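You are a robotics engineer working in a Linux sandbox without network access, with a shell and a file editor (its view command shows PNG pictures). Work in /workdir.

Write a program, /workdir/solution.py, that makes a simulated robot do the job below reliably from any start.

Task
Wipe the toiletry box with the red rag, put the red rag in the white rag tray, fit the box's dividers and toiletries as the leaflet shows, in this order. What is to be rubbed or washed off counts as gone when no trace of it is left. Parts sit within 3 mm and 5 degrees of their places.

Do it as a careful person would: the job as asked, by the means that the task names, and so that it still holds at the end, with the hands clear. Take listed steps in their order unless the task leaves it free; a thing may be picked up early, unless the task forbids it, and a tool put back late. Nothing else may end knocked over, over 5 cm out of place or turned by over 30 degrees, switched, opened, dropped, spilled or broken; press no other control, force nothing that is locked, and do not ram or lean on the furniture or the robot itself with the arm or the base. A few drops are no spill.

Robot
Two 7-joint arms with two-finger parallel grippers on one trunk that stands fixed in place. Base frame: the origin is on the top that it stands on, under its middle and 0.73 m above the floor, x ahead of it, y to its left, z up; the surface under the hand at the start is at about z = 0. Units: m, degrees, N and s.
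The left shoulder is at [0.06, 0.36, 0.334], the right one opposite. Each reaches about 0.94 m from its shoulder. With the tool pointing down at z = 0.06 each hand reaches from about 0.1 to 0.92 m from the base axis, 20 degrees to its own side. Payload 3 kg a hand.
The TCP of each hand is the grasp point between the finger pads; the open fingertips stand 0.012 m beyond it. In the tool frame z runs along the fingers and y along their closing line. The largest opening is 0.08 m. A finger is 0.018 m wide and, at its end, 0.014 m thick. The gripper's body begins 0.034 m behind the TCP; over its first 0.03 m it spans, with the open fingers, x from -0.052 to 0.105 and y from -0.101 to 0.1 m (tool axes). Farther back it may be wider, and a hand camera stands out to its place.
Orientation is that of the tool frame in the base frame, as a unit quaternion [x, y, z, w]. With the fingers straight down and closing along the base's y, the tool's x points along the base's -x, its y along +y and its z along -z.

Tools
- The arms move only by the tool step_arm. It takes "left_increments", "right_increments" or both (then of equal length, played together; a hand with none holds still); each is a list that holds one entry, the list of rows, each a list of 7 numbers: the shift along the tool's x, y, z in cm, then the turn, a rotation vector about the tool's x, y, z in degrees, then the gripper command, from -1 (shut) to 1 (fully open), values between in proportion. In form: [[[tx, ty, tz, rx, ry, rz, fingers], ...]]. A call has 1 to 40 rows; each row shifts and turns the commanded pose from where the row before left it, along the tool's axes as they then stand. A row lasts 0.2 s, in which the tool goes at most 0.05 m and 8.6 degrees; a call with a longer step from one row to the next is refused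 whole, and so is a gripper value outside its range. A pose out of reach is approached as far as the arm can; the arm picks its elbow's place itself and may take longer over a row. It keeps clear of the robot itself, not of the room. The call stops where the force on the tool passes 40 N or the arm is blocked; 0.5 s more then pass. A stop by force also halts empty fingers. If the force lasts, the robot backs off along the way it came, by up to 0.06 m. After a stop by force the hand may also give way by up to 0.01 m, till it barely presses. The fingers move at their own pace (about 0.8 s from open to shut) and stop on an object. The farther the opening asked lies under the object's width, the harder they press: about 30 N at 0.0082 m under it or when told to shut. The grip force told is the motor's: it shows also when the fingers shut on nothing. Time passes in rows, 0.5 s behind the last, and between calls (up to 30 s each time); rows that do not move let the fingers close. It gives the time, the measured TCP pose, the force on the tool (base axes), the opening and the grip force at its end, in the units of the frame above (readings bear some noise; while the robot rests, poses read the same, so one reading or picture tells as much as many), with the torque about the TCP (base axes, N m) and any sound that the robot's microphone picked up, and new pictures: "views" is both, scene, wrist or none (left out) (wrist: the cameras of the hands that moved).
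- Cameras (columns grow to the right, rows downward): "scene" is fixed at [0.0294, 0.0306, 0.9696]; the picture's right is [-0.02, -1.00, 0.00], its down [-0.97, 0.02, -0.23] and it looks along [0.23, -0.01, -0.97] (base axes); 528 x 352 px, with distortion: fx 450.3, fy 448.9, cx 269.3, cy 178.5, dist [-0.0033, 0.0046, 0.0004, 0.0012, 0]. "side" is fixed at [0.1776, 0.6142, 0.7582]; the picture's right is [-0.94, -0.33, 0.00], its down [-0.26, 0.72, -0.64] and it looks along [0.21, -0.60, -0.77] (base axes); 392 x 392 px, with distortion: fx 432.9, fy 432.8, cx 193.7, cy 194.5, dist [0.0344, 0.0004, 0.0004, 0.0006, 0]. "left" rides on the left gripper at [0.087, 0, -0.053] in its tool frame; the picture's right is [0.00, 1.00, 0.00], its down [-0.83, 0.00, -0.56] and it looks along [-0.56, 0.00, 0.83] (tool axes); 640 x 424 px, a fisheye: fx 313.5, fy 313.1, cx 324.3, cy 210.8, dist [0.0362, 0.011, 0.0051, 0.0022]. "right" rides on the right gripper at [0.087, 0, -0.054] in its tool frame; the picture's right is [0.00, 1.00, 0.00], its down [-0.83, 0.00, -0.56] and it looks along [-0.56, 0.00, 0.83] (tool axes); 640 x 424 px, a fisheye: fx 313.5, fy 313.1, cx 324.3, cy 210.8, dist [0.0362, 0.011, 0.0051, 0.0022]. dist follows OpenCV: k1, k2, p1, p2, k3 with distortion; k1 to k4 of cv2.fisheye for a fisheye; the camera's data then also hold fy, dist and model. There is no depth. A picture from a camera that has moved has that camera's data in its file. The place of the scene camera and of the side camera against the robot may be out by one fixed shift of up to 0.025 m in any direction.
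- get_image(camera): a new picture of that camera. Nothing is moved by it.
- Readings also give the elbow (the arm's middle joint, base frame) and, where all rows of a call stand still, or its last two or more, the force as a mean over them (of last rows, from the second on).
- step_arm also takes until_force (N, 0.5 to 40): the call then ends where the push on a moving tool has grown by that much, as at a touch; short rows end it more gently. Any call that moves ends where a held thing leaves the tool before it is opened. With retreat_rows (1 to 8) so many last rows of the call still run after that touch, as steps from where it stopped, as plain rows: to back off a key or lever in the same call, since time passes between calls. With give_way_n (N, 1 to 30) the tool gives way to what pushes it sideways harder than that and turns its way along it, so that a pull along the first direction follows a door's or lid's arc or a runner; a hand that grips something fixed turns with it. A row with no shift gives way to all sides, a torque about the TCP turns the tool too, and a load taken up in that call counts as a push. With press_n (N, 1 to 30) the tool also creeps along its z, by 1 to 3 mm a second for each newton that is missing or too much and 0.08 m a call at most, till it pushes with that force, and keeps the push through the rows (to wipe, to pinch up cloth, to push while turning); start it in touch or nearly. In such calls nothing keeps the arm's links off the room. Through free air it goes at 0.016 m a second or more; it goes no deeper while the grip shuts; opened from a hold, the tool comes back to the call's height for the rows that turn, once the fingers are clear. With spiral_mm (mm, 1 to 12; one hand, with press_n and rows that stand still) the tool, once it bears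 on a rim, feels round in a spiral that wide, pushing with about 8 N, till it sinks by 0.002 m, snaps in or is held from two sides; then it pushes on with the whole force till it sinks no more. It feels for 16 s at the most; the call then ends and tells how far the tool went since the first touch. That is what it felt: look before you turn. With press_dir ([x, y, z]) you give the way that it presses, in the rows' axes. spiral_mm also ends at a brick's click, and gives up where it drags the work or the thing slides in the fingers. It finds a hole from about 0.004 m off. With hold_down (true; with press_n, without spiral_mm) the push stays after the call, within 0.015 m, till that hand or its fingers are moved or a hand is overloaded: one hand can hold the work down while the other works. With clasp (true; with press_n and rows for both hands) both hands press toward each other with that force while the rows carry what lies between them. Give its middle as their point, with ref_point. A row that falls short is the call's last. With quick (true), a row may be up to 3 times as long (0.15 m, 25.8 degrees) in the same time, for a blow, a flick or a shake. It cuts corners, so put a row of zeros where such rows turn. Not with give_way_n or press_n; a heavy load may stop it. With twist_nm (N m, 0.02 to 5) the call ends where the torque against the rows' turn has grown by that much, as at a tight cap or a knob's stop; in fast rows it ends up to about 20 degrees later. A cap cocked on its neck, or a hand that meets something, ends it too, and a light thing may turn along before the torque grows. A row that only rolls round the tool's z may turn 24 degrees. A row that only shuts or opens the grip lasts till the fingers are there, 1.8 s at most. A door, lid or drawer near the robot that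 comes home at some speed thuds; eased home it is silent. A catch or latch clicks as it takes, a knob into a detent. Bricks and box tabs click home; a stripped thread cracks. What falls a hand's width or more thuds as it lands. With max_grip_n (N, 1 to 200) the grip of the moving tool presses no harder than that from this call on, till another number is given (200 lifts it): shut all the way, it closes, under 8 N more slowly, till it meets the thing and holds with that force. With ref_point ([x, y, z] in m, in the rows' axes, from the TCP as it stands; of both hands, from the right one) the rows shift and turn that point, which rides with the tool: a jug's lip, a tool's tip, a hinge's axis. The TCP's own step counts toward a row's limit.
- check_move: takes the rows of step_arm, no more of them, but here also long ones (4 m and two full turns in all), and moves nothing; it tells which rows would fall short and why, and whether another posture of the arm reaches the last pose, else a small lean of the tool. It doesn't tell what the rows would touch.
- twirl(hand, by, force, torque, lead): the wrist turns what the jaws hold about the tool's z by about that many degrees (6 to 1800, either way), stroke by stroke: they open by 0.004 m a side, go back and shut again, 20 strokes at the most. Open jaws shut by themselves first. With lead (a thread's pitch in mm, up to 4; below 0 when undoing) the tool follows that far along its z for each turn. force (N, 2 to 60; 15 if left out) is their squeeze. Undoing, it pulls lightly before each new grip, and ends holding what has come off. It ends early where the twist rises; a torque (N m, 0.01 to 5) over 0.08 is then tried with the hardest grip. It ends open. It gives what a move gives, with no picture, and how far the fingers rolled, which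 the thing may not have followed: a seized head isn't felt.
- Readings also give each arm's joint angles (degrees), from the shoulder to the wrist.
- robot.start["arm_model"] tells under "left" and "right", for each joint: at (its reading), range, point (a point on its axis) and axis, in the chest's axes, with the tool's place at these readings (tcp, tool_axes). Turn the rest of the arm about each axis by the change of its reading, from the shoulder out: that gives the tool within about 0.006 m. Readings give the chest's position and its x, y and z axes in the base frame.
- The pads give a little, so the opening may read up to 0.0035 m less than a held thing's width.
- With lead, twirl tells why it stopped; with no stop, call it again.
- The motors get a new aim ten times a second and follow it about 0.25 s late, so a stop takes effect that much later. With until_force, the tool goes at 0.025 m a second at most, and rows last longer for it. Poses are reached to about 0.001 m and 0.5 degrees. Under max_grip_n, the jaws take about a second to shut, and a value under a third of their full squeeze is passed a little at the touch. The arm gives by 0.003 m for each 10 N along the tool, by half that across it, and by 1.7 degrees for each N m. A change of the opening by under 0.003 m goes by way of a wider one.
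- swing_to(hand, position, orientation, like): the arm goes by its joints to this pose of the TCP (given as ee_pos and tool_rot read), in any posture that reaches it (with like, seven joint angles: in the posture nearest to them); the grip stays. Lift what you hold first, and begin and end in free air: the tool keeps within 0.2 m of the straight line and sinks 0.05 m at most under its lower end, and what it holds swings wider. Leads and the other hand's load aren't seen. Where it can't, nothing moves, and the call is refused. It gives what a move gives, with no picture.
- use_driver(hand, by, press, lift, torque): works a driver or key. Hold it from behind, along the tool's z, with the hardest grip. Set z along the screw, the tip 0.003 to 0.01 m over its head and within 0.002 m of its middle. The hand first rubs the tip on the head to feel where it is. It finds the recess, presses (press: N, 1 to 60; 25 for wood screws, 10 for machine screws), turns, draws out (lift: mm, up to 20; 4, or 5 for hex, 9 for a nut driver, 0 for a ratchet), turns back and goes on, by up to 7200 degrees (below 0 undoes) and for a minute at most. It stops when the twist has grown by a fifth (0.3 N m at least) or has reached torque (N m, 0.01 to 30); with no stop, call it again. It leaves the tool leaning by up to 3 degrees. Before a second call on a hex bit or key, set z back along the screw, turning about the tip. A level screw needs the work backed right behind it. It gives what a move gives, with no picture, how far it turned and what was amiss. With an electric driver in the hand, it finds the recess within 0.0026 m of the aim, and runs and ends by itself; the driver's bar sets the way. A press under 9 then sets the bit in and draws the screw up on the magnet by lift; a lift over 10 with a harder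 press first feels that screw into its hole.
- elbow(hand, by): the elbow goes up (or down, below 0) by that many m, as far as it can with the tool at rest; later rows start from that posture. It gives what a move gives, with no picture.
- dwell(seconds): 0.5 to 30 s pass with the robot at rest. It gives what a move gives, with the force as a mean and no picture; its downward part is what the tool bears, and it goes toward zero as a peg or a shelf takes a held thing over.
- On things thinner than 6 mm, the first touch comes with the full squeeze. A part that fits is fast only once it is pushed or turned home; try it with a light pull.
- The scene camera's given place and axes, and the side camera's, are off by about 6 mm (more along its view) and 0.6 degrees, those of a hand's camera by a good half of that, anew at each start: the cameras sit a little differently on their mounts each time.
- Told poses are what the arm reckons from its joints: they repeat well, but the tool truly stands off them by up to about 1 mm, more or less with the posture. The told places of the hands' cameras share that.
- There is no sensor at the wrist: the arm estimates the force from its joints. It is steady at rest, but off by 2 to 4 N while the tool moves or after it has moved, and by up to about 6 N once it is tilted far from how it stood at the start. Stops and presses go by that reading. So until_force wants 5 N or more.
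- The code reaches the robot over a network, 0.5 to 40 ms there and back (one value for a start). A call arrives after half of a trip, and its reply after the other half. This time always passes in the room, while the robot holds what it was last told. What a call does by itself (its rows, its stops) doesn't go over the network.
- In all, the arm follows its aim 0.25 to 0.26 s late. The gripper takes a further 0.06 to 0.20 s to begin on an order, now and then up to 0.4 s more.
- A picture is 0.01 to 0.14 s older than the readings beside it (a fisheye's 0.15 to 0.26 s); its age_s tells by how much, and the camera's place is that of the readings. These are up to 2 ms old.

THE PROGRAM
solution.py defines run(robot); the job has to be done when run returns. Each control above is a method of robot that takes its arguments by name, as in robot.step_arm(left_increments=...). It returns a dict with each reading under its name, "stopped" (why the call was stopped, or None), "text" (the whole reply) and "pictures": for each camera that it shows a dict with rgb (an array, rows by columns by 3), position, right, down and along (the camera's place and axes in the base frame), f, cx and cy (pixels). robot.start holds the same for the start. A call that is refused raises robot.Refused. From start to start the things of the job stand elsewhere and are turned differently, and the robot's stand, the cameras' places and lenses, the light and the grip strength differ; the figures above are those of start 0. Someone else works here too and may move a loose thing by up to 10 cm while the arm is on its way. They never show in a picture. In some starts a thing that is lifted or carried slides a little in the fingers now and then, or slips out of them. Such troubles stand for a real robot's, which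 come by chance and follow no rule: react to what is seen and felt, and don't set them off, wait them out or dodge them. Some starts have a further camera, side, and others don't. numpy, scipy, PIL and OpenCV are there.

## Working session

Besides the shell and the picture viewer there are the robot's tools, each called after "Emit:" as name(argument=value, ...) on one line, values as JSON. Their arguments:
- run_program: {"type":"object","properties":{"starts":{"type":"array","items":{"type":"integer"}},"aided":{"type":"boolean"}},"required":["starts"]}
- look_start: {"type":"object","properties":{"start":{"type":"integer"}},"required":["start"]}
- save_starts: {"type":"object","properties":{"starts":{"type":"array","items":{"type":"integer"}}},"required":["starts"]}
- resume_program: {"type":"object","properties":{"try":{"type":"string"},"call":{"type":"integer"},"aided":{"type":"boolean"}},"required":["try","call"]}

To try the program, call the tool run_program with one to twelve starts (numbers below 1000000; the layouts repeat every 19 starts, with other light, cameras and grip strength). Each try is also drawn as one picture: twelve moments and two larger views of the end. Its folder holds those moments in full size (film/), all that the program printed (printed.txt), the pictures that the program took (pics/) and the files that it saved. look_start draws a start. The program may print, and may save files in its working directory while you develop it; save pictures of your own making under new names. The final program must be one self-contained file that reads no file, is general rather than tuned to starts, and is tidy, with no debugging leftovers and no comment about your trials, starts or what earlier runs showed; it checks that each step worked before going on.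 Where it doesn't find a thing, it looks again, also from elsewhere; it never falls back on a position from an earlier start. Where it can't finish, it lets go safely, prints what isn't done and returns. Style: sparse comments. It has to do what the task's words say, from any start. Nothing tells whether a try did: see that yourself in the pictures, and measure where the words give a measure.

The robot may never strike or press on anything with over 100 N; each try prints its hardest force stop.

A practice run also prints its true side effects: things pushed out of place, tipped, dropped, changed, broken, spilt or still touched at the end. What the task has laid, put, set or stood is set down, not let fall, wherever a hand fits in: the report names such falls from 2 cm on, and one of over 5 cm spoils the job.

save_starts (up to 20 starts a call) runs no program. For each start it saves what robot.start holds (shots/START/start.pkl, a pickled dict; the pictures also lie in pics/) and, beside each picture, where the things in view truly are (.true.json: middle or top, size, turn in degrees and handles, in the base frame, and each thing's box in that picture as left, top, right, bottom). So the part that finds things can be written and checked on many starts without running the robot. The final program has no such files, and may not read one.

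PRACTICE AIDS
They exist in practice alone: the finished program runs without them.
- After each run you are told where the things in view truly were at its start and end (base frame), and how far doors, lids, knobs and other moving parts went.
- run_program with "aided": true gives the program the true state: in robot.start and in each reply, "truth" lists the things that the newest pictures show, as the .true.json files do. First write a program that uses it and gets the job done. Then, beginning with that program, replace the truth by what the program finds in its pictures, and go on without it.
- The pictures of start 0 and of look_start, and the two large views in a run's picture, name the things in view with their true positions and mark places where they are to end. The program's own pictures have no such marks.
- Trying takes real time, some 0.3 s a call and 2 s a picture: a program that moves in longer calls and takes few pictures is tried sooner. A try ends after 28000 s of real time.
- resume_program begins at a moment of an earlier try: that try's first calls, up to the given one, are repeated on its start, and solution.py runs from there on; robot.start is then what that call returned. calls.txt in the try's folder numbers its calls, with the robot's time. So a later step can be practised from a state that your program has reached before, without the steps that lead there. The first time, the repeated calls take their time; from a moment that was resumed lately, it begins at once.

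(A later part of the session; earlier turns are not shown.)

```bash
cd /workdir && cat src/k_move.py src/n_run.py
```

```text
def pose_for(arm, position, rotation):
    """The pose that brings the arm's load to that place."""
    return arm.unwound(moved(arm.pose, arm.load.place, (position, rotation)))


def own_pose(arm):
    """The hand's pose in the frame of its load."""
    return moved(arm.pose, arm.load.place, OWN_FRAME)


def holds_well(arm, grip):
    return -0.0045 < arm.width - grip.width < 0.002


Hold = namedtuple('Hold', 'arm grip pose')


class Mover:
    """Picks parts up and sets them down."""
    SPARE, ASTRIDE = 0.018, 0.014

    def __init__(self, watch):
        self.watch, self.scene = watch, watch.scene
        self.hold = self.seat = None

    def rate(self, arm, part, grips, place, spare, skip, least=0.003):
        """The poses of the grips at a place, in all their turns, and the rating of each."""
        poses = arm.unwound(moved(part.turned(np.array([g.pose for g in grips])), OWN_FRAME, place))
        ratings = np.full(poses.shape[:2], -1000.0)
        widths = np.array([g.width for g in grips])
        for width in set(widths):
            chosen = (widths == width)[:, None] & (axes(poses)[..., 2, 2] < -0.28)
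            openings = [width + spare] if part.upright else [width + spare, width]
            if chosen.any():
                ratings[chosen] = np.min([self.watch.rating(arm, poses[chosen], opening, [part, *skip], least=least)
                                          for opening in openings], 0)
        return poses, ratings

    def plan(self, part, position, yaw, skip=()):
        """The best hold for taking the part to that place, if there is any."""
        best, choice = -500, None
        for arm in self.watch.arms:
            takes, take = self.rate(arm, part, part.grips, part.place, self.SPARE, skip)
            leave = self.rate(arm, part, part.grips, (position + Z * part.drop, turn(yaw)), 0.012, skip, 0.001)[1]
            total = take + (leave.max(1) + [g.merit for g in part.grips])[:, None] + 2 * (arm is self.watch.active)
            i, j = np.unravel_index(total.argmax(), total.shape)
            if total[i, j] > best:
                best, choice = total[i, j], Hold(arm, part.grips[i], takes[i, j])
        return choice

    def blockers(self, feasible, thing):
        scene = self.scene
        loose = [t for t in (scene.toiletries if thing.upright else scene.parts[::-1])
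                 if t not in scene.fitted and t is not thing and t.upright
                 and (thing.upright or np.linalg.norm(t.position - thing.position) < 0.25)]
        counts = (1, 2, 3) if feasible(loose) else ()
        return next((skip for n in counts for skip in combinations(loose, n) if feasible(skip)), ())

    def make_room(self, feasible, thing):
        """Sets aside what is in the way, or else moves the thing itself. Tells whether anything was done."""
        scene = self.scene
        if any(map(self.set_aside, self.blockers(feasible, thing))):
            return True
        if thing is scene.box or thing.in_holder or scene.in_box(thing.world(thing.middle)):
            return False
        if thing.upright and thing in scene.toiletries:
            return self.set_aside(thing)
        plan = partial(self.plan_nudge, thing, feasible)
        nudge = plan(())
        return self.nudge(thing, *nudge) if nudge else any(map(self.set_aside, self.blockers(plan, thing)))

    def clear_way(self, feasible, thing):
        """Gets a plan for work at the thing, if need be after a closer look or after making room."""
        result, upright = feasible(()), thing.upright
        if not result:
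            self.watch.look_around(thing)
        for _ in range(5):
            result = result or feasible(())
            if result:
                return result
            if not self.make_room(feasible, thing) or thing.upright != upright:
                break
        raise Trouble(f'no room for the hand at the {thing.name}')

    def ways_out(self, part, skip):
        """The shifts that a part has room for, the shortest first."""
        points = part.world(part.surface)
        least = min(self.scene.gap(points, [part], table=False).min(), 0.005) - 0.003
        for length, way in product((0.04, 0.08, 0.13, 0.19), ring(1, 12) @ turn(part.bearing).T):
            swept = points + np.arange(0, length + 0.02, 0.01)[:, None, None] * way
            if self.scene.gap(swept, [part, *skip], table=False).min() > least:
                yield length * way

    def touches(self, part, way):
        """Groups of spots for the fingertips, and whether they are behind an end of the part or on top of it."""
        points, level = part.world(part.surface), turn(part.bearing)
        sense = way @ level @ X
        if isinstance(part, Divider) and not part.upright and part.top > 0.012 and abs(sense) > 0.99:
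            end = part.world(line(0 * Z, Z * part.height, 4) - X * sense * part.reach) - 0.018 * way - Z * 0.005
            yield np.vstack([np.maximum(end + level @ Y * y, [-1, -1, 0.002]) for y in (-0.009, 0, 0.009)]), True
        # Pressing on a part that lies on the holder would take the holder along.
        if not self.scene.on_holder(part):
            spots = part.world(part.spine)
            spots[:, 2] = [points[np.linalg.norm((points - spot)[:, :2], axis=1) < 0.018, 2].max() for spot in spots]
            yield spots, False

    def best_nudge(self, part, spots, behind, travel, skip):
        leans = (0, 0), (14, 0), (-14, 0), (28, 0), (-28, 0), (0, 12), (0, -12)
        poses = [pose_at(spot, part.bearing + twist, *lean)
                 for spot, twist, lean in product(spots, range(0, 360, 90 if part.is_round or behind else 30), leans)]
        poses = np.array([shifted(pose, Z * tip_depth(pose)) for pose in poses])
        # A round part rolls away unless it lies between the fingertips or is drawn lengthwise.
        along = turn(part.bearing) @ X
        if part.is_round and abs(unit(travel) @ along) < 0.99:
            poses = poses[(abs(axes(poses)[:, :, 1] @ along) < 0.5) & (poses[:, 5] == 0)]
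        costs = 0.1 * abs(poses[:, 4:]).sum(1) + 100 * np.linalg.norm(poses[:, :3] - spots.mean(0), axis=1)
        best, nudge = -500, None
        for arm in self.watch.arms:
            starts, ratings = arm.unwound(poses), np.full(len(poses), 100.0)
            for share in np.linspace(0, 1, 6):
                if (free := ratings > 0).any():
                    ratings[free] = np.minimum(ratings[free], self.watch.rating(
                        arm, shifted(starts[free], share * travel), self.ASTRIDE * part.is_round,
                        skip if behind and not share else [part, *skip], least=0.002 if behind else 0.005))
            if (ratings - costs).max() > best:
                best, nudge = (ratings - costs).max(), (arm, starts[(ratings - costs).argmax()], travel, behind)
        return nudge

    def plan_nudge(self, part, feasible, skip):
        """A way to slide the part with the fingertips to where the work is feasible."""
        for shift in self.ways_out(part, skip):
            nudges = (self.best_nudge(part, spots, behind, shift + 0.007 * behind * unit(shift), skip)
                      for spots, behind in self.touches(part, unit(shift)))
            if nudge := next(filter(None, nudges), None):
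                before, part.position = part.place, part.position + shift
                if nudge[-1] and not self.scene.on_holder(part):
                    part.lie_flat()
                helps, (part.position, part.rotation) = feasible(skip), before
                if helps:
                    return nudge

    def nudge(self, part, arm, pose, travel, behind):
        watch, arm.opening = self.watch, self.ASTRIDE * part.is_round
        if watch.reaches(arm, pose, 0.06):
            arm.refused.append(pose)
            part.put(part.world(part.middle) * [1, 1, 0] + travel)
            watch.dropped = part
            if watch.lower(arm, shifted(pose, Z * 0.006), 8) < 0.003:
                touched = watch.run(arm, shifted(pose, -Z * 0.009 * (not behind)), step=0.002, until_force=5)
                if behind or touched:
                    press = {} if behind else {'press_n': 5, 'press_dir': arm.downward}
                    watch.run(arm, shifted(arm.pose, travel), step=0.004, until_force=14, **press)
            watch.back_off()
            watch.find_dropped()
        return True

    def free_spots(self, thing):
        scene = self.scene
        spots = Grid([0.16, -0.3], [0.48, 0.4], 0.02).points.reshape(-1, 3)
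        room = np.minimum(scene.gap(spots + Z * 0.03, [thing]), distance(spots, scene.rag.prisms()))
        slack = distance(spots, [prism(scene.box.position, scene.box.yaw, Box.L + 0.04, Box.W + 0.01, 1)], 1) - 0.06
        for other in scene.solids(thing, scene.box, scene.tray, *scene.fitted):
            apart = 0.15 if isinstance(other, Divider) or not other.upright else 0.1
            slack = np.minimum(slack, np.linalg.norm(spots - other.world(other.middle) * [1, 1, 0], axis=1) - apart)
        for arm in self.watch.arms:
            slack = np.minimum(slack, np.linalg.norm(spots[:, :2] - arm.shoulder[:2], axis=1) - 0.3)
        away = np.linalg.norm(spots - thing.position, axis=1)
        usable = (room > thing.width / 2 + 0.014) & (slack > -0.04) & (away > 0.04)
        return spots[usable][np.argsort((away - 10 * np.minimum(slack, 0.01))[usable])]

    def set_aside(self, thing):
        for spot in self.free_spots(thing)[:40:4]:
            if self.plan(thing, spot, thing.yaw):
                arm = self.pick(thing, lambda skip: self.plan(thing, spot, thing.yaw, skip))
                if isinstance(thing, Divider):
                    self.put_away(arm)
                else:
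                    self.set_down(arm, pose_for(arm, *self.carry(arm, spot, thing.yaw, 0.04)))
                return True
        return False

    def pick(self, part, plan):
        """Takes up a part with a hold that the plan gives, after a last look from close by."""
        self.watch.untwist()
        seen_by, upright = None, part.upright
        for _ in range(10):
            if part.upright != upright:
                raise Trouble(f'the {part.name} is not as it was')
            hold, before = self.clear_way(plan, part), part.place
            if seen_by is not hold.arm:
                self.watch.find(hold.arm, part, hold.pose[3])
                seen_by = hold.arm
            elif self.hover(part, hold):
                if not upright or self.scene.confirm(part, [self.watch.snap(hold.arm)]):
                    self.grasp(part, hold._replace(pose=hold.arm.unwound(moved(hold.pose, before, part.place))))
                    self.watch.run(hold.arm, shifted(hold.arm.pose, Z * 0.025), step=0.008)
                    return hold.arm
                seen_by = None
        raise Trouble(f'the hand does not get to the {part.name}')

    def hover(self, part, hold):
        hold.arm.opening = hold.grip.width + self.SPARE
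        return self.watch.reaches(hold.arm, hold.pose, max(part.top - hold.pose[2], 0) + 0.03)

    def grasp(self, part, hold):
        watch, (arm, grip, pose) = self.watch, hold
        watch.run(arm, shifted(pose, Z * 0.03), step=0.02)
        if not part.upright:
            arm.refused.append(pose)
        if not watch.run(arm, pose, until_force=12):
            arm.settle(pose, 0.0006 if part.upright else 0.002)
        elif arm.position[2] > pose[2] + 0.003:
            raise Trouble(f'the hand met something at the {part.name}')
        arm.set_fingers(0)
        if not holds_well(arm, grip):
            raise Trouble(f'the fingers did not get the {part.name}')
        across = arm.rotation[:, 1]
        touched = part.world([0, 0, part.middle[2] if grip.width == part.height else part.local(arm.position)[2]])
        if grip.width == part.width and part.upright and not part.is_round:
            part.put(part.position, part.yaw + wrap(heading(across) - 90 - part.yaw, part.symmetry))
        part.position = part.position - across * (across @ (touched - arm.position))
        arm.load, self.hold, part.in_holder, part.foot = part, hold, False, 0.0
        self.scene.fitted.pop(part, None)
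        if isinstance(part, Divider) and part.upright:
            shot = watch.snap(arm)
            centre_camera(part, shot)
            self.seat = Seat(part, shot)

    def carry(self, arm, position, yaw, above):
        """Brings the load above its place, and gives the way that it is to be turned there."""
        part = arm.load
        rotations = [turn(yaw + k) for k in range(0, 360, part.symmetry)]
        poses = np.array([pose_for(arm, position + Z * part.drop, rotation) for rotation in rotations])
        ratings = self.watch.rating(arm, poses, arm.width + 0.014, [part], least=-0.002)
        ratings -= 0.02 * abs(poses[:, 3] - arm.angles[0])
        for k in np.argsort(-ratings)[:6]:
            if ratings[k] > -500 and self.watch.reaches(arm, poses[k], above):
                return position, rotations[k]
        self.put_away(arm)
        raise Trouble(f'no way to carry the {part.name} with this hold')

    def set_down(self, arm, pose, doubt=0.0):
        """Lowers a toiletry until it stands, and lets it go."""
        watch, part = self.watch, arm.load
        level = (part.position + pose[:3] - arm.position)[2]
        if arm.position[2] > pose[2] + 0.008 and watch.lower(arm, shifted(pose, Z * 0.005), 8) > 0.03:
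            raise Trouble(f'the {part.name} met something on its way down')
        if arm.position[2] < pose[2] + 0.0065:
            arm.settle(shifted(pose, Z * 0.004), 0.0005)
            watch.run(arm, shifted(pose, -Z * (0.003 + doubt)), step=0.002, until_force=6)
        part.put([*(part.position + pose[:3] - arm.position)[:2], level], part.yaw)
        self.let_go(arm)

    def let_go(self, arm):
        part, arm.load = arm.load, None
        arm.set_fingers(arm.width + 0.014)
        self.watch.run(arm, at_height(arm.pose, part.top + 0.03), step=0.02)

    def room_on_table(self, arm, attitude, *later):
        """Poses that rest the load on the table in that attitude and leave room for later grips, the best first."""
        scene, part = self.scene, arm.load
        spots = Grid([0.14, -0.4], [0.55, 0.45], 0.02).points.reshape(-1, 3)
        fallen = [p for other in scene.solids(part) if not other.upright for p in other.prisms()]
        from_other = np.linalg.norm((spots - self.watch.other(arm).shoulder)[:, :2], axis=1)
        spots = spots[(distance(spots, fallen, 0.2) > 0.13) & (from_other > 0.3)]
        body = part.surface @ attitude.T
        low, high = body.min(0), body.max(0)
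        outline = shell([low[0] - 0.012, low[1], 0.005], [high[0] + 0.012, high[1], 0.005], 0.02)
        hands, poses, merits = np.array([own_pose(arm), *later]), [], []
        for rotation in turn(np.arange(0, 360, 15)):
            points = spots[:, None] + outline @ rotation.T
            room = np.minimum(scene.gap(points, [part], table=False), distance(points, scene.rag.prisms())).min(1)
            placed = moved(hands, OWN_FRAME, (-Z * low[2], rotation @ attitude))
            poses += [shifted(placed, spot) for spot in spots[room > 0.015]]
            merits += list((300 * room - 25 * np.linalg.norm(spots - part.position, axis=1))[room > 0.015])
        if not poses:
            return []
        poses = arm.unwound(poses)
        ratings = merits + np.min([self.watch.rating(arm, p, part.width + 0.02, [part], least=0.004)
                                   for p in poses.swapaxes(0, 1)], 0)
        return poses[[k for k in np.argsort(-ratings)[:60:6] if ratings[k] > -500], 0]

    def over_table(self, arm, attitude=np.eye(3), *later):
        self.watch.back_off()
        for pose in self.room_on_table(arm, attitude, *later):
            if self.watch.reaches(arm, pose, 0.08):
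                return pose
        raise Trouble(f'no room to put the {arm.load.name} down')

    def lay_down(self, arm, attitude, *later):
        part, pose = arm.load, self.over_table(arm, attitude, *later)
        self.watch.lower(arm, shifted(pose, Z * 0.006), 8)
        self.watch.run(arm, shifted(pose, -Z * 0.005), step=0.002, until_force=6)
        part.position = part.position - Z * part.world(part.surface)[:, 2].min()
        self.let_go(arm)

    def put_away(self, arm):
        """Stands the load on the table. A divider that hangs askew is levelled there in a loose grip."""
        watch, part, pose = self.watch, arm.load, self.over_table(arm)
        if not isinstance(part, Divider):
            return self.set_down(arm, pose, 0.004)
        spot = (part.position + pose[:3] - arm.position) * [1, 1, 0]
        watch.lower(arm, shifted(pose, Z * 0.004), 6)
        arm.move(at_height(pose, 0.022), step=0.003, until_force=14, max_grip_n=6)
        arm.rest(1, max_grip_n=200)
        part.put(spot, part.yaw)
        self.let_go(arm)


class Job:
    def __init__(self, robot):
        self.watch = Watch(robot)
        self.scene, self.mover = self.watch.scene, Mover(self.watch)
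        self.wiping, self.fitting = Wiping(self.watch, self.mover), Fitting(self.watch, self.mover)
        self.rescue = Rescue(self.watch, self.mover)
        self.steps = [('look the table over', self.watch.get_ready), ('wipe the box', self.wiping.wipe),
                      ('put the rag in its tray', self.wiping.stow),
                      *((f'fit the {part.name}', partial(self.fitting.fit, part)) for part in self.scene.parts),
                      *((f'check the {part.name}', partial(self.fitting.fit, part))
                        for part in self.scene.toiletries[:-1])]

    def attempt(self, step):
        for _ in range(6):
            try:
                self.rescue.tidy()
                return step()
            except Trouble as trouble:
                print(f'Trying again: {trouble}')
                self.watch.back_off()
        raise Failure('too many tries')

    def do(self):
        while self.steps:
            self.attempt(self.steps[0][1])
            del self.steps[0]
            for arm in self.watch.arms:
                arm.refused.clear()

    def empty(self, arm):
        """Puts down whatever the hand still holds."""
        watch, load = self.watch, arm.load
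        with suppress(Trouble, Failure):
            if load is self.scene.rag:
                self.wiping.stow()
            elif regrips(load, own_pose(arm)):
                self.mover.lay_down(arm, load.rotation)
            else:
                self.mover.put_away(arm)
        if arm.load:
            watch.lower(arm, at_height(arm.pose, 0.015), 6)
            arm.load = None
            arm.set_fingers(arm.width + 0.014)

    def withdraw(self):
        watch = self.watch
        if watch.holder():
            with suppress(Trouble):
                self.empty(watch.holder())
        watch.back_off()
        if watch.active:
            with suppress(Trouble):
                watch.park(watch.active)


def run(robot):
    job = Job(robot)
    try:
        job.do()
    except (Failure, robot.Refused) as reason:
        print(f'Stopped: {reason}. Not done:', '; '.join(name for name, _ in job.steps))
    with suppress(robot.Refused):
        job.withdraw()
```

```bash
cd /workdir && cat src/l_fit.py src/m_rescue.py; cat exp_dbg.py
```

```text
class Fitting:
    # From the leaflet: each part's place and turn in the box's frame.
    SLOTS = [([Box.SLOT_X, 0, Box.FLOOR], 90), ([-Box.SLOT_X, 0, Box.FLOOR], 90), ([0, 0, Box.FLOOR], 0)]
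    CELLS = [([0, -0.033, Box.FLOOR], 0), ([0.0702, 0.033, Box.FLOOR], 0), ([-0.0702, 0.033, Box.FLOOR], 0)]

    def __init__(self, watch, mover):
        self.watch, self.mover, self.scene = watch, mover, watch.scene
        self.places = dict(zip(self.scene.parts, self.SLOTS + self.CELLS))

    def target(self, part):
        position, yaw = self.places[part]
        return self.scene.box.world(position), self.scene.box.yaw + yaw

    def place(self, part):
        """The part's place, turned the way nearest to how the part stands."""
        box, (position, yaw) = self.scene.box, self.places[part]
        now = part.yaw - box.yaw
        return box.world(position), box.rotation @ turn(now + wrap(yaw - now, part.symmetry) * (not part.is_round))

    def sight(self, arm, error):
        """Measures the box from close by, and checks that a held divider has kept its seat."""
        part, shot = arm.load, self.watch.snap(arm)
        if isinstance(part, Divider) and not self.mover.seat.update(shot):
            part.slides += 1
            self.mover.put_away(arm)
            raise Trouble(f'the {part.name} slid in the fingers')
        return self.scene.confirm(self.scene.box, [shot], 0.5, error)

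    def bring(self, arm):
        """Takes the load to just above its place."""
        watch, part, box = self.watch, arm.load, self.scene.box
        for tries in range(4):
            self.mover.carry(arm, *self.target(part), 0.15 - part.drop)
            if self.sight(arm, 0.006):
                aside = -0.003 * box.rotation[:, 1] * isinstance(part, Divider)
                if watch.lower(arm, shifted(pose_for(arm, *self.place(part)), Z * 0.085 + aside)) > 0.004:
                    self.mover.put_away(arm)
                    raise Trouble(f'the {part.name} does not get down to the box')
                # From this close the load may hide too much of the box.
                if self.sight(arm, 0.0015) or tries >= 2:
                    return
            watch.find(arm, box)
        raise Trouble('the box is not where it was')

    def feel_in(self, arm, sweep):
        """Sweeps the lower end of the tilted divider into its slot, and then the other end.

        The sweeps go by position: a steady push on one end would turn the divider in the fingers.
        """
        watch, part = self.watch, arm.load
        position, rotation = self.place(part)
        # At the tall wall there is no room for a lower end, which leans outward.
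        upper_end = self.scene.box.rotation[:, 1] if part.is_short else arm.position - part.position
        sign = -np.sign(rotation[:, 0] @ upper_end) or 1

        def pose(*millimetres):
            along, first_up, second_up, first_aside, second_aside = np.array([*millimetres, 0, 0][:5]) / 1000
            slope = sign * np.array([first_aside - second_aside, second_up - first_up]) / (2 * part.reach)
            shift = [sign * along, (first_aside + second_aside) / 2, Box.RIM - Box.FLOOR + (first_up + second_up) / 2]
            return pose_for(arm, position + rotation @ shift, rotation @ Rotation.from_euler('zy', slope).as_matrix())

        def search(start, end, shares):
            wave = sweep * np.sin(np.arange(1, 37) * np.pi / 6) * np.minimum(1, np.arange(35, -1, -1) / 8)
            watch.run(arm, *[pose(*p, *np.multiply(shares, w)) for p, w in zip(np.linspace(start, end, 36), wave)])

        watch.run(arm, pose(2 * part.is_short, 6, 14), step=0.01)
        watch.run(arm, pose(-1.5, 3, 11), step=0.002)
        search([-1.5, 2, 10], [-1.5, -4.5, 4], [1, 0])
        along = -1 if part.is_short else 1.2
        if not part.is_short:
            search([-1.5, -4.5, 4], [along, -5.5, 3], [0.7, 0])
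        search([along, -5.5, 2], [1.5 * along, -7, -5], [0, 1])
        watch.run(arm, pose(along, -11, -11), step=0.002, until_force=10)
        self.sight(arm, 0.0015)
        return pose(along, *[1000 * (part.drop - part.height)] * 2)

    def slide_down(self, arm, goal):
        """Slides the divider down its slots, and rocks it where it sticks."""
        for _ in range(3):
            if self.watch.lower(arm, goal, 12) < 0.008:
                return True
            self.sight(arm, 0.0015)
            k = np.arange(1, 25)[:, None]
            waves = np.sin(k * [0.55, 1.15, 0, 0, 0.8, 0]) * np.minimum(1, (24 - k) / 4)
            self.watch.run(arm, *at_height(goal + waves * [0.0012, 0.0012, 0, 0, 1.2, 0], arm.position[2]),
                           press_n=7, press_dir=arm.downward)
        return False

    def push_home(self, arm, part):
        """Presses on the divider with the shut fingers, and tells how far it then stands above the rim."""
        flush = pose_at(self.target(part)[0] + Z * (part.height + tip_depth(arm.pose)), *arm.angles)
        arm.set_fingers(0)
        self.watch.run(arm, shifted(flush, Z * (0.012 + part.drop)), step=0.01)
        for force in (10, 20):
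            self.watch.run(arm, shifted(flush, -Z * 0.008), step=0.002, until_force=force)
            proud = arm.position[2] - flush[2]
            if proud < 0.0015:
                break
        self.watch.run(arm, shifted(flush, Z * 0.035), step=0.02)
        return proud

    def insert(self, arm):
        part = arm.load
        self.bring(arm)
        part.tries += 1
        if not self.slide_down(arm, self.feel_in(arm, min(1.5 + part.tries, 4.5))):
            self.mover.put_away(arm)
            raise Trouble(f'the {part.name} did not go into its slots')
        part.put(self.target(part)[0] + Z * part.drop, part.yaw)
        self.mover.let_go(arm)
        proud = self.push_home(arm, part)
        position, part.rotation = self.place(part)
        part.position = position + Z * max(proud, 0)
        if proud < -0.003:
            self.watch.dropped = part
        if not -0.003 <= proud < 0.002:
            raise Trouble(f'the {part.name} is not home')
        self.note_fitted(part)

    def note_fitted(self, part):
        box = self.scene.box
        self.scene.fitted[part] = box.local(part.position), box.rotation.T @ part.rotation

    def error(self, part):
        """How far a part is off its place, as a share of what is allowed."""
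        position, rotation = self.place(part)
        turned = abs(wrap(part.yaw - heading(rotation[:, 0])))
        return max(np.linalg.norm((part.position - position)[:2]) / 0.003, turned / 5)

    def inspect(self, arm, part):
        """Measures a toiletry against the box, both in the same picture."""
        scene, yaw = self.scene, arm.angles[0]
        for turned in (0, 90, -90):
            shot = self.watch.view(arm, part.position, yaw + turned)
            if not scene.locate(scene.box, [shot], 0.15):
                self.watch.search(scene.box)
            elif scene.locate(part, [shot], 0.03):
                break
        else:
            self.watch.find(arm, part)
        if self.error(part) > 5 or not part.upright:
            scene.fitted.pop(part, None)
            raise Trouble(f'the {part.name} does not stand in its cell')
        self.note_fitted(part)

    def adjust(self, part, hold=None):
        """Shifts a toiletry by what it is off, where possible with the very hold that set it down."""
        watch, mover = self.watch, self.mover
        for tries in range(6):
            self.inspect(hold.arm if hold else watch.active or watch.left, part)
            if self.error(part) < 0.5 + 0.07 * tries:
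                return
            if not hold or np.linalg.norm((hold.pose[:3] - part.position)[:2]) > 0.01:
                hold = mover.clear_way(lambda skip: mover.plan(part, *self.target(part), skip), part)
            position, rotation = self.place(part)
            goal = hold.arm.unwound(moved(hold.pose, part.place, (np.r_[position[:2], part.position[2]], rotation)))
            if not (mover.hover(part, hold) and self.scene.confirm(part, [watch.snap(hold.arm)])):
                hold = None
                continue
            mover.grasp(part, hold)
            watch.run(hold.arm, shifted(hold.pose, Z * 0.004), shifted(goal, Z * 0.004), step=0.002)
            mover.set_down(hold.arm, goal)
            self.note_fitted(part)
            hold = hold._replace(pose=goal)
        raise Trouble(f'the {part.name} is not quite in its place')

    def fit(self, part):
        if part in self.scene.fitted:
            return self.adjust(part)
        arm = self.watch.holder()
        if arm and arm.load is not part:
            self.mover.put_away(arm)
        arm = self.watch.holder() or self.mover.pick(part, lambda skip: self.mover.plan(part, *self.target(part), skip))
        if isinstance(part, Divider):
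            return self.insert(arm)
        self.bring(arm)
        pose = pose_for(arm, *self.place(part))
        self.mover.set_down(arm, pose)
        self.note_fitted(part)
        self.adjust(part, self.mover.hold._replace(pose=pose))


def can_rest(part, pose, up):
    """Whether a part that is held like this can be put on the table with that side of it up."""
    body, fingers = ((carried(pose, p) @ up).min() - (part.surface @ up).min() for p in (HAND_BODY, finger_points(0)))
    return axes(pose)[:, 2] @ up < -0.6 and body > 0.005 and fingers > -0.0005


def held_side(pose):
    return unit(axes(pose)[:, 2] * [-1, -1, 0])


def can_lay_out(part, pose):
    return not isinstance(part, Divider) and can_rest(part, pose, held_side(pose))


def regrips(part, pose):
    """How often a part that is held like this must be gripped anew before it can be stood on the table."""
    return 0 if can_rest(part, pose, Z) else 1 if axes(pose)[2, 2] < 0.5 else 2


def partners(part, pose, width):
    """The grips by which the other hand can take over with gain, the best first."""
    for grip in sorted([*part.grips, *part.odd_grips], key=lambda g: 100 * regrips(part, g.pose) - g.merit):
        if regrips(part, grip.pose) >= regrips(part, pose):
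            break
        for other in part.turned(grip.pose[None])[0]:
            wide, other_wide = width + 0.02, grip.width + 0.02
            if (abs(axes(pose)[:, 2] @ axes(other)[:, 2] + 0.1) < 0.55
                    and hand_gap(pose, wide, other, other_wide) > 0.018
                    and hand_gap(other, other_wide, pose, wide) > 0.018):
                yield grip._replace(pose=other)


@lru_cache(maxsize=None)
def leads_upright(part, width, *pose):
    return not regrips(part, np.array(pose)) or any(partners(part, np.array(pose), width))


class Rescue:
    """Stands up fallen parts. Where one hold will not do, the part changes hands or is laid out anew."""

    def __init__(self, watch, mover):
        self.watch, self.mover, self.scene = watch, mover, watch.scene

    def plan(self, part, skip):
        grips, choices = part.fallen_grips(), []
        merits = np.array([g.merit - 14 * regrips(part, g.pose) for g in grips])
        for arm in self.watch.arms:
            poses, ratings = self.mover.rate(arm, part, grips, part.place, Mover.SPARE, skip, 0.001)
            ratings += merits[:, None] - 12 * abs(axes(poses)[..., 2, 1]) * part.is_round
            choices += [(row.max(), Hold(arm, grip, turns[row.argmax()]))
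                        for grip, turns, row in zip(grips, poses, ratings) if row.max() > -500]
        holds = [hold for _, hold in sorted(choices, key=lambda choice: -choice[0])]
        return (next((hold for hold in holds if leads_upright(part, hold.grip.width, *hold.grip.pose)), None)
                or next((hold for hold in holds if can_lay_out(part, hold.grip.pose)), None))

    def meetings(self, giver, grip):
        """Poses of the giver from which the other hand can take that grip, each hand leaning to its own side."""
        part, taker = giver.load, self.watch.other(giver)
        both = np.array([giver.pose, moved(grip.pose, OWN_FRAME, part.place)])
        backs = -axes(both)[:, :, 2]
        up, side = unit(backs[0] + backs[1]), unit(backs[0] - backs[1]) * giver.sign
        before = both[:, :3].mean(0), np.stack([np.cross(side, up), side, up], 1)
        pairs = np.array([moved(both, before, (np.array(point), turn(yaw) @ about(Y, lean)))
                          for point in product((0.32, 0.39, 0.46), (-0.04, 0.04, 0.12), (0.26, 0.31))
                          for yaw in (0, -25, 25) for lean in (0, -20, 20)])
        ratings = 0
        for arm, poses, width in ((giver, pairs[:, 0], giver.width), (taker, pairs[:, 1], grip.width)):
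            ratings += np.minimum(*(self.watch.rating(arm, arm.unwound(p), width, [part], 0, 0.03)
                                    for p in (poses, backed(poses, 0.1))))
        return [pairs[k, 0] for k in np.argsort(-ratings)[:12:4] if ratings[k] > 0]

    def take_over(self, giver, grip):
        watch, part, taker = self.watch, giver.load, self.watch.other(giver)
        pose = taker.unwound(moved(grip.pose, OWN_FRAME, part.place))
        taker.opening, watch.active = grip.width + 0.02, taker
        if not watch.reaches(taker, backed(pose, 0.1)):
            watch.active = giver
            return False
        if taker.can_follow([pose]) and not watch.run(taker, backed(pose, 0.03), pose, until_force=12):
            taker.settle(pose, 0.001)
            taker.set_fingers(0)
            if holds_well(taker, grip):
                giver.load, taker.load = None, part
        empty = giver if taker.load else taker
        empty.set_fingers(max(empty.width + 0.02 * (empty.opening < 0.001), empty.opening))
        watch.active = empty
        watch.run(empty, backed(empty.pose, 0.1), step=0.012)
        watch.park(empty)
        watch.active = watch.other(empty)
        return empty is giver

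    def hand_over(self, giver):
        for grip in islice(partners(giver.load, own_pose(giver), giver.width), 0, 12, 2):
            for pose in self.meetings(giver, grip):
                if self.watch.reaches(giver, pose) and self.take_over(giver, grip):
                    return True
        return False

    def lay_out(self, arm):
        """Lays a toiletry on its side where a hand that leans toward its top can take it."""
        part, up = arm.load, held_side(own_pose(arm))
        leaning = pose_at(Z * part.holds[0][1], heading(-up), -48)
        self.mover.lay_down(arm, np.array([Z, np.cross(up, Z), up]), leaning)

    def stand_up(self, part):
        for _ in range(6):
            if part.upright and not self.watch.holder():
                return
            arm = self.watch.holder() or self.mover.pick(part, partial(self.plan, part))
            if not regrips(part, own_pose(arm)):
                return self.mover.put_away(arm)
            if self.hand_over(arm):
                continue
            if not can_lay_out(part, own_pose(arm)):
                raise Trouble(f'the other hand cannot take over the {part.name}')
            self.lay_out(arm)
        raise Trouble(f'the {part.name} is not upright')

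    def tidy(self):
        self.watch.find_dropped()
        for part in sorted(self.scene.parts, key=lambda p: not any(arm.load is p for arm in self.watch.arms)):
            if part.position is not None and not part.upright:
                self.stand_up(part)

import pickle, time, traceback, builtins
np.set_printoptions(suppress=True,linewidth=200,precision=2)
LOG=[]; TXT=[]
def say(*a):
    TXT.append(' '.join(str(x) for x in a))
def print(*a):
    say('PRINT',*a); builtins.print(*a)
def snap(self,arm):
    import sys
    r=self.robot.get_image(camera=arm.side); pic=r['pictures'][arm.side]
    f=sys._getframe(1); tag=f.f_code.co_name+'<'+f.f_back.f_code.co_name
    sc=self.scene
    LOG.append(dict(name=len(LOG),tag=tag,side=arm.side,pic=pic,truth=r.get('truth'),pose=arm.pose,pos=arm.position,rot=arm.rotation,width=arm.width,mount=arm.mount.copy(),clock=arm.state['clock'],
        load=arm.load.name if arm.load else None,belief={t.name:(t.position.copy(),t.rotation.copy()) for t in sc.solids()}))
    say('t%.0f'%arm.state['clock'],'snap',len(LOG)-1,tag,arm.side,np.round(arm.pose[:3]*1e3,1),np.round(arm.pose[3:],1),'w%.1f'%(arm.width*1e3),
        'HELD '+arm.load.name+' '+cmp(arm.load) if isinstance(arm.load,Thing) else '')
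    shot=Shot(pic,arm); self.scene.clutter.carve(shot); return shot
Hands.snap=snap
_play=Arm.play
def play(self,rows,**o):
    s=_play(self,rows,**o)
    snd=[l[:120] for l in self.state['text'].split('\n') if 'sound' in l or 'heard' in l or 'microph' in l]
    if s or o or snd: say('t%.0f'%self.state['clock'],'  play',self.side,len(rows),{k:v for k,v in o.items() if k!='press_dir'},np.round(self.position*1e3,1),'F',self.read('force'),'w%.1f'%(self.width*1e3),(s or '')[:90],*snd)
    return s
Arm.play=play
def can_follow(self,way):
    poses = between([self.pose, *way], 0.12, 30.0)
    try: reply = self.robot.check_move(**{f'{self.side}_increments': [self.rows(poses)]})
    except self.robot.Refused as e:
        say('   check refused',e); return False
    if f'{self.side} hand would fall short' in reply['text']:
        say('   check',self.side,self.pose.round(2),way[-1].round(2),reply['text'][:260]); return False
    return True
Arm.can_follow=can_follow
def tr(name,near=None):
    c=[t for t in LOG[-1]['truth'] or [] if t['name'] in name and 'centre' in t]
    if near is not None: c.sort(key=lambda t:np.linalg.norm(np.array(t['centre'])-near))
    return c[0] if c else None
def cen(t): return t.world(Z*t.blocks[-1][1][2]/2 if not isinstance(t,Box) else Z*.04)
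def cmp(t):
    o=tr(t.name,t.position)
    if o is None: return '-'
    return 'err %s yaw %.1f tilt %s/%.0f'%(np.round((cen(t)-o['centre'])*1e3,1),wrap(t.yaw-o['yaw'],t.symmetry if not t.is_round else 1e-9),o.get('tilt'),np.degrees(np.arccos(min(1,t.rotation[2,2]))))
def logged(cls,name,after=None):
    f=getattr(cls,name)
    def g(self,*a,**k):
        r=f(self,*a,**k); say('    ',name,*[getattr(x,'name','') for x in a],'->',r if isinstance(r,(bool,float,np.bool_,np.floating)) else '',after(self,*a) if after else ''); return r
    setattr(cls,name,g)
logged(Scene,'confirm',lambda s,t,*a:cmp(t)); logged(Scene,'locate',lambda s,t,*a:cmp(t) if isinstance(t,Thing) and t.position is not None and t is not s.tray else '')
logged(Wiping,'dust_left'); logged(Wiping,'is_stowed'); logged(Fitting,'push_home'); logged(Fitting,'slide_down'); logged(Mover,'put_away'); logged(Mover,'set_aside'); logged(Watch,'look_around')
logged(Scene,'locate_fallen',lambda s,t,*a:cmp(t)+' at %s'%(t.world(t.middle)*1e3).round()); logged(Rescue,'take_over'); logged(Rescue,'lay_out'); logged(Watch,'examine'); logged(Mover,'nudge'); logged(Hands,'park',lambda s,a:'%s %s'%(a.side,a.read('joint angles')))
_grasp=Mover.grasp
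def grasp(self,part,hold):
    say('     grasp',part.name,hold.arm.side,(hold.pose[:3]*1e3).round(),hold.pose[3:].round(),'grip',(hold.grip.pose[:3]*1e3).round(),hold.grip.pose[3:].round(),'w',hold.grip.width)
    try: return _grasp(self,part,hold)
    finally: say('     width %.1f'%(hold.arm.width*1e3),'F',hold.arm.read('force'))
Mover.grasp=grasp
logged(Seat,'update',lambda s,shot:cmp(s.part)+' off %s'%((s.part.local(shot.tcp)-s.tcp)*1e3).round(1))
def off_place(self,arm,p):
    o=tr(p.name); b=tr('toiletry box'); pos=self.scene.box.local(p.position)-self.places[p][0]
    return 'seen off %s e%.2f'%((pos*1e3).round(1),self.error(p))+(' true off %s yaw %.1f'%(((np.array(o['centre'])-b['centre'])@turn(b['yaw'])-self.places[p][0])[:2]*1e3,wrap(o['yaw']-b['yaw'],90)) if o and b else '')
logged(Fitting,'inspect',off_place)
_fit=Fitting.fit
def fit_(self,part):
    say('=====',part.name); return _fit(self,part)
Fitting.fit=fit_
_run=run
def run(robot):
    try: _run(robot)
    except Exception as e:
        say(traceback.format_exc()); builtins.print(repr(e))
    builtins.print('clock %.0f, %d pictures'%(max(e['clock'] for e in LOG),len(LOG)))
    pickle.dump(LOG,open('log.pkl','wb')); open('trace.txt','w').write('\n'.join(TXT)+'\n')
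```

```bash
cd /workdir && grep -n "" runs/029_start6/trace.txt | sed -n '/===== toner/,$p' | cut -c1-220 | head -60; echo; grep -n "" runs/029_start5/trace.txt | sed -n '/LETGO long/,/===== balm/p' | cut -c1-200 | grep -v "confirm\|locate " | head -90
```

```text
405:===== toner bottle
406:     park  ->  right [-33.5 -25.7  -2.7 138.5  -4.1  82.1  -9.5]
407:   check left [ 0.38  0.5   0.36 10.   15.    0.  ] [  0.22  -0.3    0.21 -17.36  34.     0.  ] left hand would fall short: row 8, 9, 10 (row 8: the arm would meet the other arm; short by 0.01 m and 0.0 degrees; no c
408:   check left [ 0.38  0.5   0.36 10.   15.    0.  ] [  0.22  -0.3    0.21 -17.36  34.     0.  ] left hand would fall short: row 8, 9, 10 (row 8: the arm would meet the other arm; short by 0.028 m and 1.0 degrees; no 
409:   check left [ 0.38  0.5   0.36 10.   15.    0.  ] [  0.22  -0.3    0.21 -17.36  34.     0.  ] left hand would fall short: row 8, 9, 10 (row 8: the arm would meet the other arm; short by 0.028 m and 1.0 degrees; no 
410:t832 snap 78 look_at<view left [ 220.2 -305.   206.3] [-17.4  34.    0. ] w79.5 
411:     confirm toner bottle   -> True err [ 1.1  0.3 -1.2] yaw -0.0 tilt 0/0
412:     locate toner bottle   -> True err [ 1.1  0.3 -1.2] yaw -0.0 tilt 0/0
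413:   check left [  0.22  -0.3    0.21 -17.36  34.     0.  ] [   0.18   -0.29    0.12 -156.04    0.      0.  ] left hand would fall short: row 1, 2, 7, 8, 9 (row 1: the arm would meet the other arm; short by 0.04 m and 
414:   check left [  0.22  -0.3    0.21 -17.36  34.     0.  ] [   0.18   -0.29    0.12 -156.04    0.      0.  ] left hand would fall short: row 1, 2, 7, 8, 9 (row 1: the arm would meet the other arm; short by 0.06 m and 
415:   check left [  0.22  -0.3    0.21 -17.36  34.     0.  ] [   0.18   -0.29    0.12 -156.04    0.      0.  ] left hand would fall short: row 1, 2, 7, 8, 9 (row 1: the arm would meet the other arm; short by 0.08 m and 
416:   check left [  0.22  -0.3    0.21 -17.36  34.     0.  ] [   0.18   -0.29    0.12 -156.04    0.      0.  ] left hand would fall short: row 1, 2, 12, 13, 14 (row 1: the arm would meet the other arm; short by 0.04 m a
417:   check left [  0.22  -0.3    0.21 -17.36  34.     0.  ] [   0.18   -0.29    0.12 -156.04    0.      0.  ] left hand would fall short: row 1, 2, 12, 13, 14 (row 1: the arm would meet the other arm; short by 0.06 m a
418:   check left [  0.22  -0.3    0.21 -17.36  34.     0.  ] [   0.18   -0.29    0.12 -156.04    0.      0.  ] left hand would fall short: row 1, 2, 12, 13, 14 (row 1: the arm would meet the other arm; short by 0.08 m a
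419:   check left [  0.22  -0.3    0.21 -17.36  34.     0.  ] [   0.18   -0.29    0.12 -156.04  -10.      0.  ] left hand would fall short: row 7, 8, 9 (row 7: the arm would meet the other arm; short by 0.025 m and 5.0 d
420:   check left [  0.22  -0.3    0.21 -17.36  34.     0.  ] [   0.18   -0.29    0.12 -156.04  -10.      0.  ] left hand would fall short: row 1, 7, 8 (row 1: the arm would meet the other arm; short by 0.021 m and 0.0 d
421:   check left [  0.22  -0.3    0.21 -17.36  34.     0.  ] [   0.18   -0.29    0.12 -156.04  -10.      0.  ] left hand would fall short: row 1, 2, 7, 8 (row 1: the arm would meet the other arm; short by 0.04 m and 0.0
422:   check left [  0.22  -0.3    0.21 -17.36  34.     0.  ] [   0.18   -0.29    0.12 -156.04  -10.      0.  ] left hand would fall short: row 12, 13, 14 (row 12: the arm would meet the other arm; short by 0.02 m and 0.
423:   check left [  0.22  -0.3    0.21 -17.36  34.     0.  ] [   0.18   -0.29    0.12 -156.04  -10.      0.  ] left hand would fall short: row 1, 12, 13 (row 1: the arm would meet the other arm; short by 0.021 m and 0.0
424:   check left [  0.22  -0.3    0.21 -17.36  34.     0.  ] [   0.18   -0.29    0.12 -156.04  -10.      0.  ] left hand would fall short: row 1, 2, 12, 13, 14 (row 1: the arm would meet the other arm; short by 0.04 m a
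425:     park  ->  left [-36.7 -27.9  12.9 139.6   2.   82.  -16.6]
426:t844 snap 79 look_at<view right [ 195.9 -250.7  207.9] [69. 34.  0.] w79.9 
427:     confirm toner bottle   -> True err [ 0.3  0.2 -0.3] yaw -0.2 tilt 0/0
428:     locate toner bottle   -> True err [ 0.3  0.2 -0.3] yaw -0.2 tilt 0/0
429:   check right [ 0.2  -0.25  0.21 68.96 34.    0.  ] [ 0.18 -0.29  0.12 98.81 58.   -0.  ] right hand would fall short: row 7 (row 7: the arm would meet the robot's body; short by 0.049 m and 0.0 degrees; no clear po
430:   check right [ 0.2  -0.25  0.21 68.96 34.    0.  ] [ 0.18 -0.29  0.12 98.81 58.   -0.  ] right hand would fall short: row 8 (row 8: the arm would meet the robot's body; short by 0.049 m and 0.0 degrees; no clear po
431:   check right [ 0.2  -0.25  0.21 68.96 34.    0.  ] [ 0.18 -0.29  0.12 98.81 58.   -0.  ] right hand would fall short: row 11 (row 11: the arm would meet the robot's body; short by 0.049 m and 0.0 degrees; no clear 
432:   check right [ 0.2  -0.25  0.21 68.96 34.    0.  ] [ 0.18 -0.29  0.12 98.81 58.   -0.  ] right hand would fall short: row 12 (row 12: the arm would meet the robot's body; short by 0.049 m and 0.0 degrees; no clear 
433:   check right [ 0.2  -0.25  0.21 68.96 34.    0.  ] [ 0.18 -0.29  0.12 98.81 58.   -0.  ] right hand would fall short: row 13 (row 13: the arm would meet the robot's body; short by 0.049 m and 0.0 degrees; no clear 
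434:   check right [ 0.2  -0.25  0.21 68.96 34.    0.  ] [ 0.18 -0.29  0.12 98.81 58.   -0.  ] right hand would fall short: row 14 (row 14: the arm would meet the robot's body; short by 0.049 m and 0.0 degrees; no clear 
435:   check right [ 0.2  -0.25  0.21 68.96 34.    0.  ] [ 0.18 -0.29  0.12 98.81 72.   -0.  ] right hand would fall short: row 7 (row 7: the arm would meet the robot's body; short by 0.047 m and 0.0 degrees; no clear po
436:   check right [ 0.2  -0.25  0.21 68.96 34.    0.  ] [ 0.18 -0.29  0.12 98.81 72.   -0.  ] right hand would fall short: row 8 (row 8: the arm would meet the robot's body; short by 0.047 m and 0.0 degrees; no clear po
437:   check right [ 0.2  -0.25  0.21 68.96 34.    0.  ] [ 0.18 -0.29  0.12 98.81 72.   -0.  ] right hand would fall short: row 11 (row 11: the arm would meet the robot's body; short by 0.047 m and 0.0 degrees; no clear 
438:   check right [ 0.2  -0.25  0.21 68.96 34.    0.  ] [ 0.18 -0.29  0.12 98.81 72.   -0.  ] right hand would fall short: row 12 (row 12: the arm would meet the robot's body; short by 0.047 m and 0.0 degrees; no clear 
439:   check right [ 0.2  -0.25  0.21 68.96 34.    0.  ] [ 0.18 -0.29  0.12 98.81 72.   -0.  ] right hand would fall short: row 13 (row 13: the arm would meet the robot's body; short by 0.047 m and 0.0 degrees; no clear 
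440:   check right [ 0.2  -0.25  0.21 68.96 34.    0.  ] [ 0.18 -0.29  0.12 98.81 72.   -0.  ] right hand would fall short: row 14 (row 14: the arm would meet the robot's body; short by 0.047 m and 0.0 degrees; no clear 
441:     park  ->  right [-34.5 -25.2  -1.9 138.1  -3.3  82.1 -10.1]
442:t855 snap 80 look_at<look_around left [ 350.1 -322.3  237.9] [25. 34.  0.] w79.5 
443:t857 snap 81 look_at<look_around left [ 219.6 -312.2  238.1] [25. 34.  0.] w79.5 
444:     look_around toner bottle ->  
445:     set_aside toner bottle -> False 
446:PRINT Trying again: no room for the hand at the toner bottle
447:===== toner bottle
448:   check left [ 0.22 -0.31  0.24 25.   34.    0.  ] [ 0.38  0.5   0.36 10.   15.    0.  ] left hand would fall short: row 2, 3, 4, 5, 6, 7, 8, 9, 10 (row 2: the arm would meet the other arm; short by 0.115 m and 3.0 
449:   check left [ 0.22 -0.31  0.24 25.   34.    0.  ] [ 0.38  0.5   0.36 10.   15.    0.  ] left hand would fall short: row 2, 3, 4, 5, 6, 7, 8, 9, 10 (row 2: the arm would meet the other arm; short by 0.113 m and 3.0 
450:     park  ->  left [-31.8 -27.6   8.8 139.1   0.   82.9 -14.2]
451:t874 snap 82 look_at<look_around left [ 347.3 -322.1  238.2] [25. 34.  0.] w79.5 
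452:t876 snap 83 look_at<look_around left [ 219.7 -312.3  237.2] [25. 34.  0.] w79.5 
453:     look_around toner bottle ->  
454:     set_aside toner bottle -> False 
455:PRINT Trying again: no room for the hand at the toner bottle
456:GAVE UP fit the toner bottle too many tries
457:   check left [ 0.22 -0.31  0.24 25.   34.    0.  ] [ 0.38  0.5   0.36 10.   15.    0.  ] left hand would fall short: row 2, 3, 4, 5, 6, 7, 8, 9, 10 (row 2: the arm would meet the other arm; short by 0.116 m and 3.0 
458:   check left [ 0.22 -0.31  0.24 25.   34.    0.  ] [ 0.38  0.5   0.36 10.   15.    0.  ] left hand would fall short: row 2, 3, 4, 5, 6, 7, 8, 9, 10 (row 2: the arm would meet the other arm; short by 0.115 m and 3.0 
459:     park  ->  left [-28.4 -27.2   5.4 139.8  -0.7  82.  -13.6]

175:LETGO long divider
176:PRINT Trying again: the long divider slipped out
177:t409 snap 41 look_at<view left [ 343.  -100.1  207.6] [-58.4  34.    0. ] w80.0 
178:t412 snap 42 look_at<view left [ 345.5 -220.   206.6] [-58.4  34.    0. ] w80.0 
179:t414 snap 43 look_at<view left [ 448.1 -156.9  207.5] [-58.4  34.    0. ] w80.0 
184:     locate_fallen long divider   -> True err [-0.4 -0.9  2.5] yaw -0.1 tilt 58/56 at [354. -28.  16.]
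185:     examine long divider  -> True 
186:=== stand up long divider
187:t430 snap 44 look_at<view left [311.7 -28.  207.2] [-180.1   34.     0. ] w80.0 
194:     grasp long divider left [259. -27.  15.] [-180.   20.   -0.] grip [-94.   2.  23.] [-164.   11.   58.] w 0.044
195:t435   play left 1 {'until_force': 12} [259.3 -26.1  15.6] F [-1.5  0.6  2. ] w62.0 
196:     width 5.6 F [ 0.4 -0.6  1.6]
197:PRINT Trying again: the fingers did not get the long divider
198:=== stand up long divider
199:     park  ->  left [-38.3 -28.4  14.2 139.7   2.6  82.2 -17.1]
200:t455 snap 45 look_at<view right [310.7 -27.3 206.6] [179.8  34.    0. ] w80.0 
203:     park  ->  right [-37.6 -26.1   0.7 138.7  -2.6  82.  -11. ]
204:t466 snap 46 look_at<view left [336.1  13.3 206.8] [-51.5  34.    0. ] w80.0 
205:t468 snap 47 look_at<view left [ 354.3 -106.4  207.3] [-51.5  34.    0. ] w80.0 
206:t470 snap 48 look_at<view left [448.6 -31.2 208. ] [-51.5  34.    0. ] w80.0 
210:     locate_fallen long divider   -> True err [ 0.1  0.  -0. ] yaw -0.1 tilt 0/0 at [355. -27.  22.]
211:     examine long divider  -> True 
212:PRINT Trying again: the long divider is not as it was
213:===== long divider
214:t484 snap 49 look_at<view left [397.7 -27.7 206.9] [-0.1 34.   0. ] w80.0 
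221:t486 snap 50 pick<fit left [355.1 -27.   74.8] [-0.4 10.   0. ] w24.4 
223:     grasp long divider left [355. -27.  39.] [-0. 10.  0.] grip [ 0.  0. 38.] [ 0. 10.  0.] w 0.006
224:t489   play left 1 {'until_force': 12} [355.4 -27.6  38.7] F [ 1.1 -0.8  0.5] w24.4 
225:t492 snap 51 grasp<grasp left [354.8 -26.8  38.6] [-0.1 10.   0. ] w5.5 HELD long divider err [-0.6  0.2  1.1] yaw -0.3 tilt 0/0
226:     width 5.5 F [ 0.4 -0.3  0. ]
227:t496   play left 20 {} [353.5 -27.5 188.2] F [-0.9  1.2  2. ] w0.0 stopped in row 7 (left hand): the held thing left the tool; the commanded pose is now the 
228:PRINT Trying again: the long divider slipped out
229:t499 snap 52 look_at<view left [336.3  -5.1 207.3] [-52.9  34.    0. ] w80.0 
230:t501 snap 53 look_at<view left [ 352.3 -125.4  207.8] [-52.9  34.    0. ] w80.0 
231:t504 snap 54 look_at<view left [447.8 -52.1 207.5] [-52.9  34.    0. ] w80.0 
235:     locate_fallen long divider   -> True err [-0.6  0.1  5.4] yaw -0.3 tilt 75/64 at [347. -19.  13.]
236:     examine long divider  -> True 
237:=== stand up long divider
238:     park  ->  left [-35.8 -27.5  12.1 139.6   1.7  82.1 -16.3]
239:t526 snap 55 look_at<view right [305.8 -17.3 208.1] [178.7  34.    0. ] w80.0 
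244:     grasp long divider right [253. -17.  15.] [179.  20.   0.] grip [94. -4. 24.] [18.  9. 65.] w 0.044
245:t532   play right 1 {'until_force': 12} [253.2 -17.   14.7] F [ 0.1  1.1 -1. ] w62.0 
246:     width 42.4 F [ 0.1  0.9 -0.2]
247:t536   play right 41 {} [252.2 -16.6  55.3] F [ 0.4  1.4 -1.3] w0.0 stopped in row 2 (right hand): the held thing left the tool; the commanded pose is now the
248:PRINT Trying again: the long divider slipped out
249:GAVE UP fit the long divider too many tries
250:===== balm pot
```

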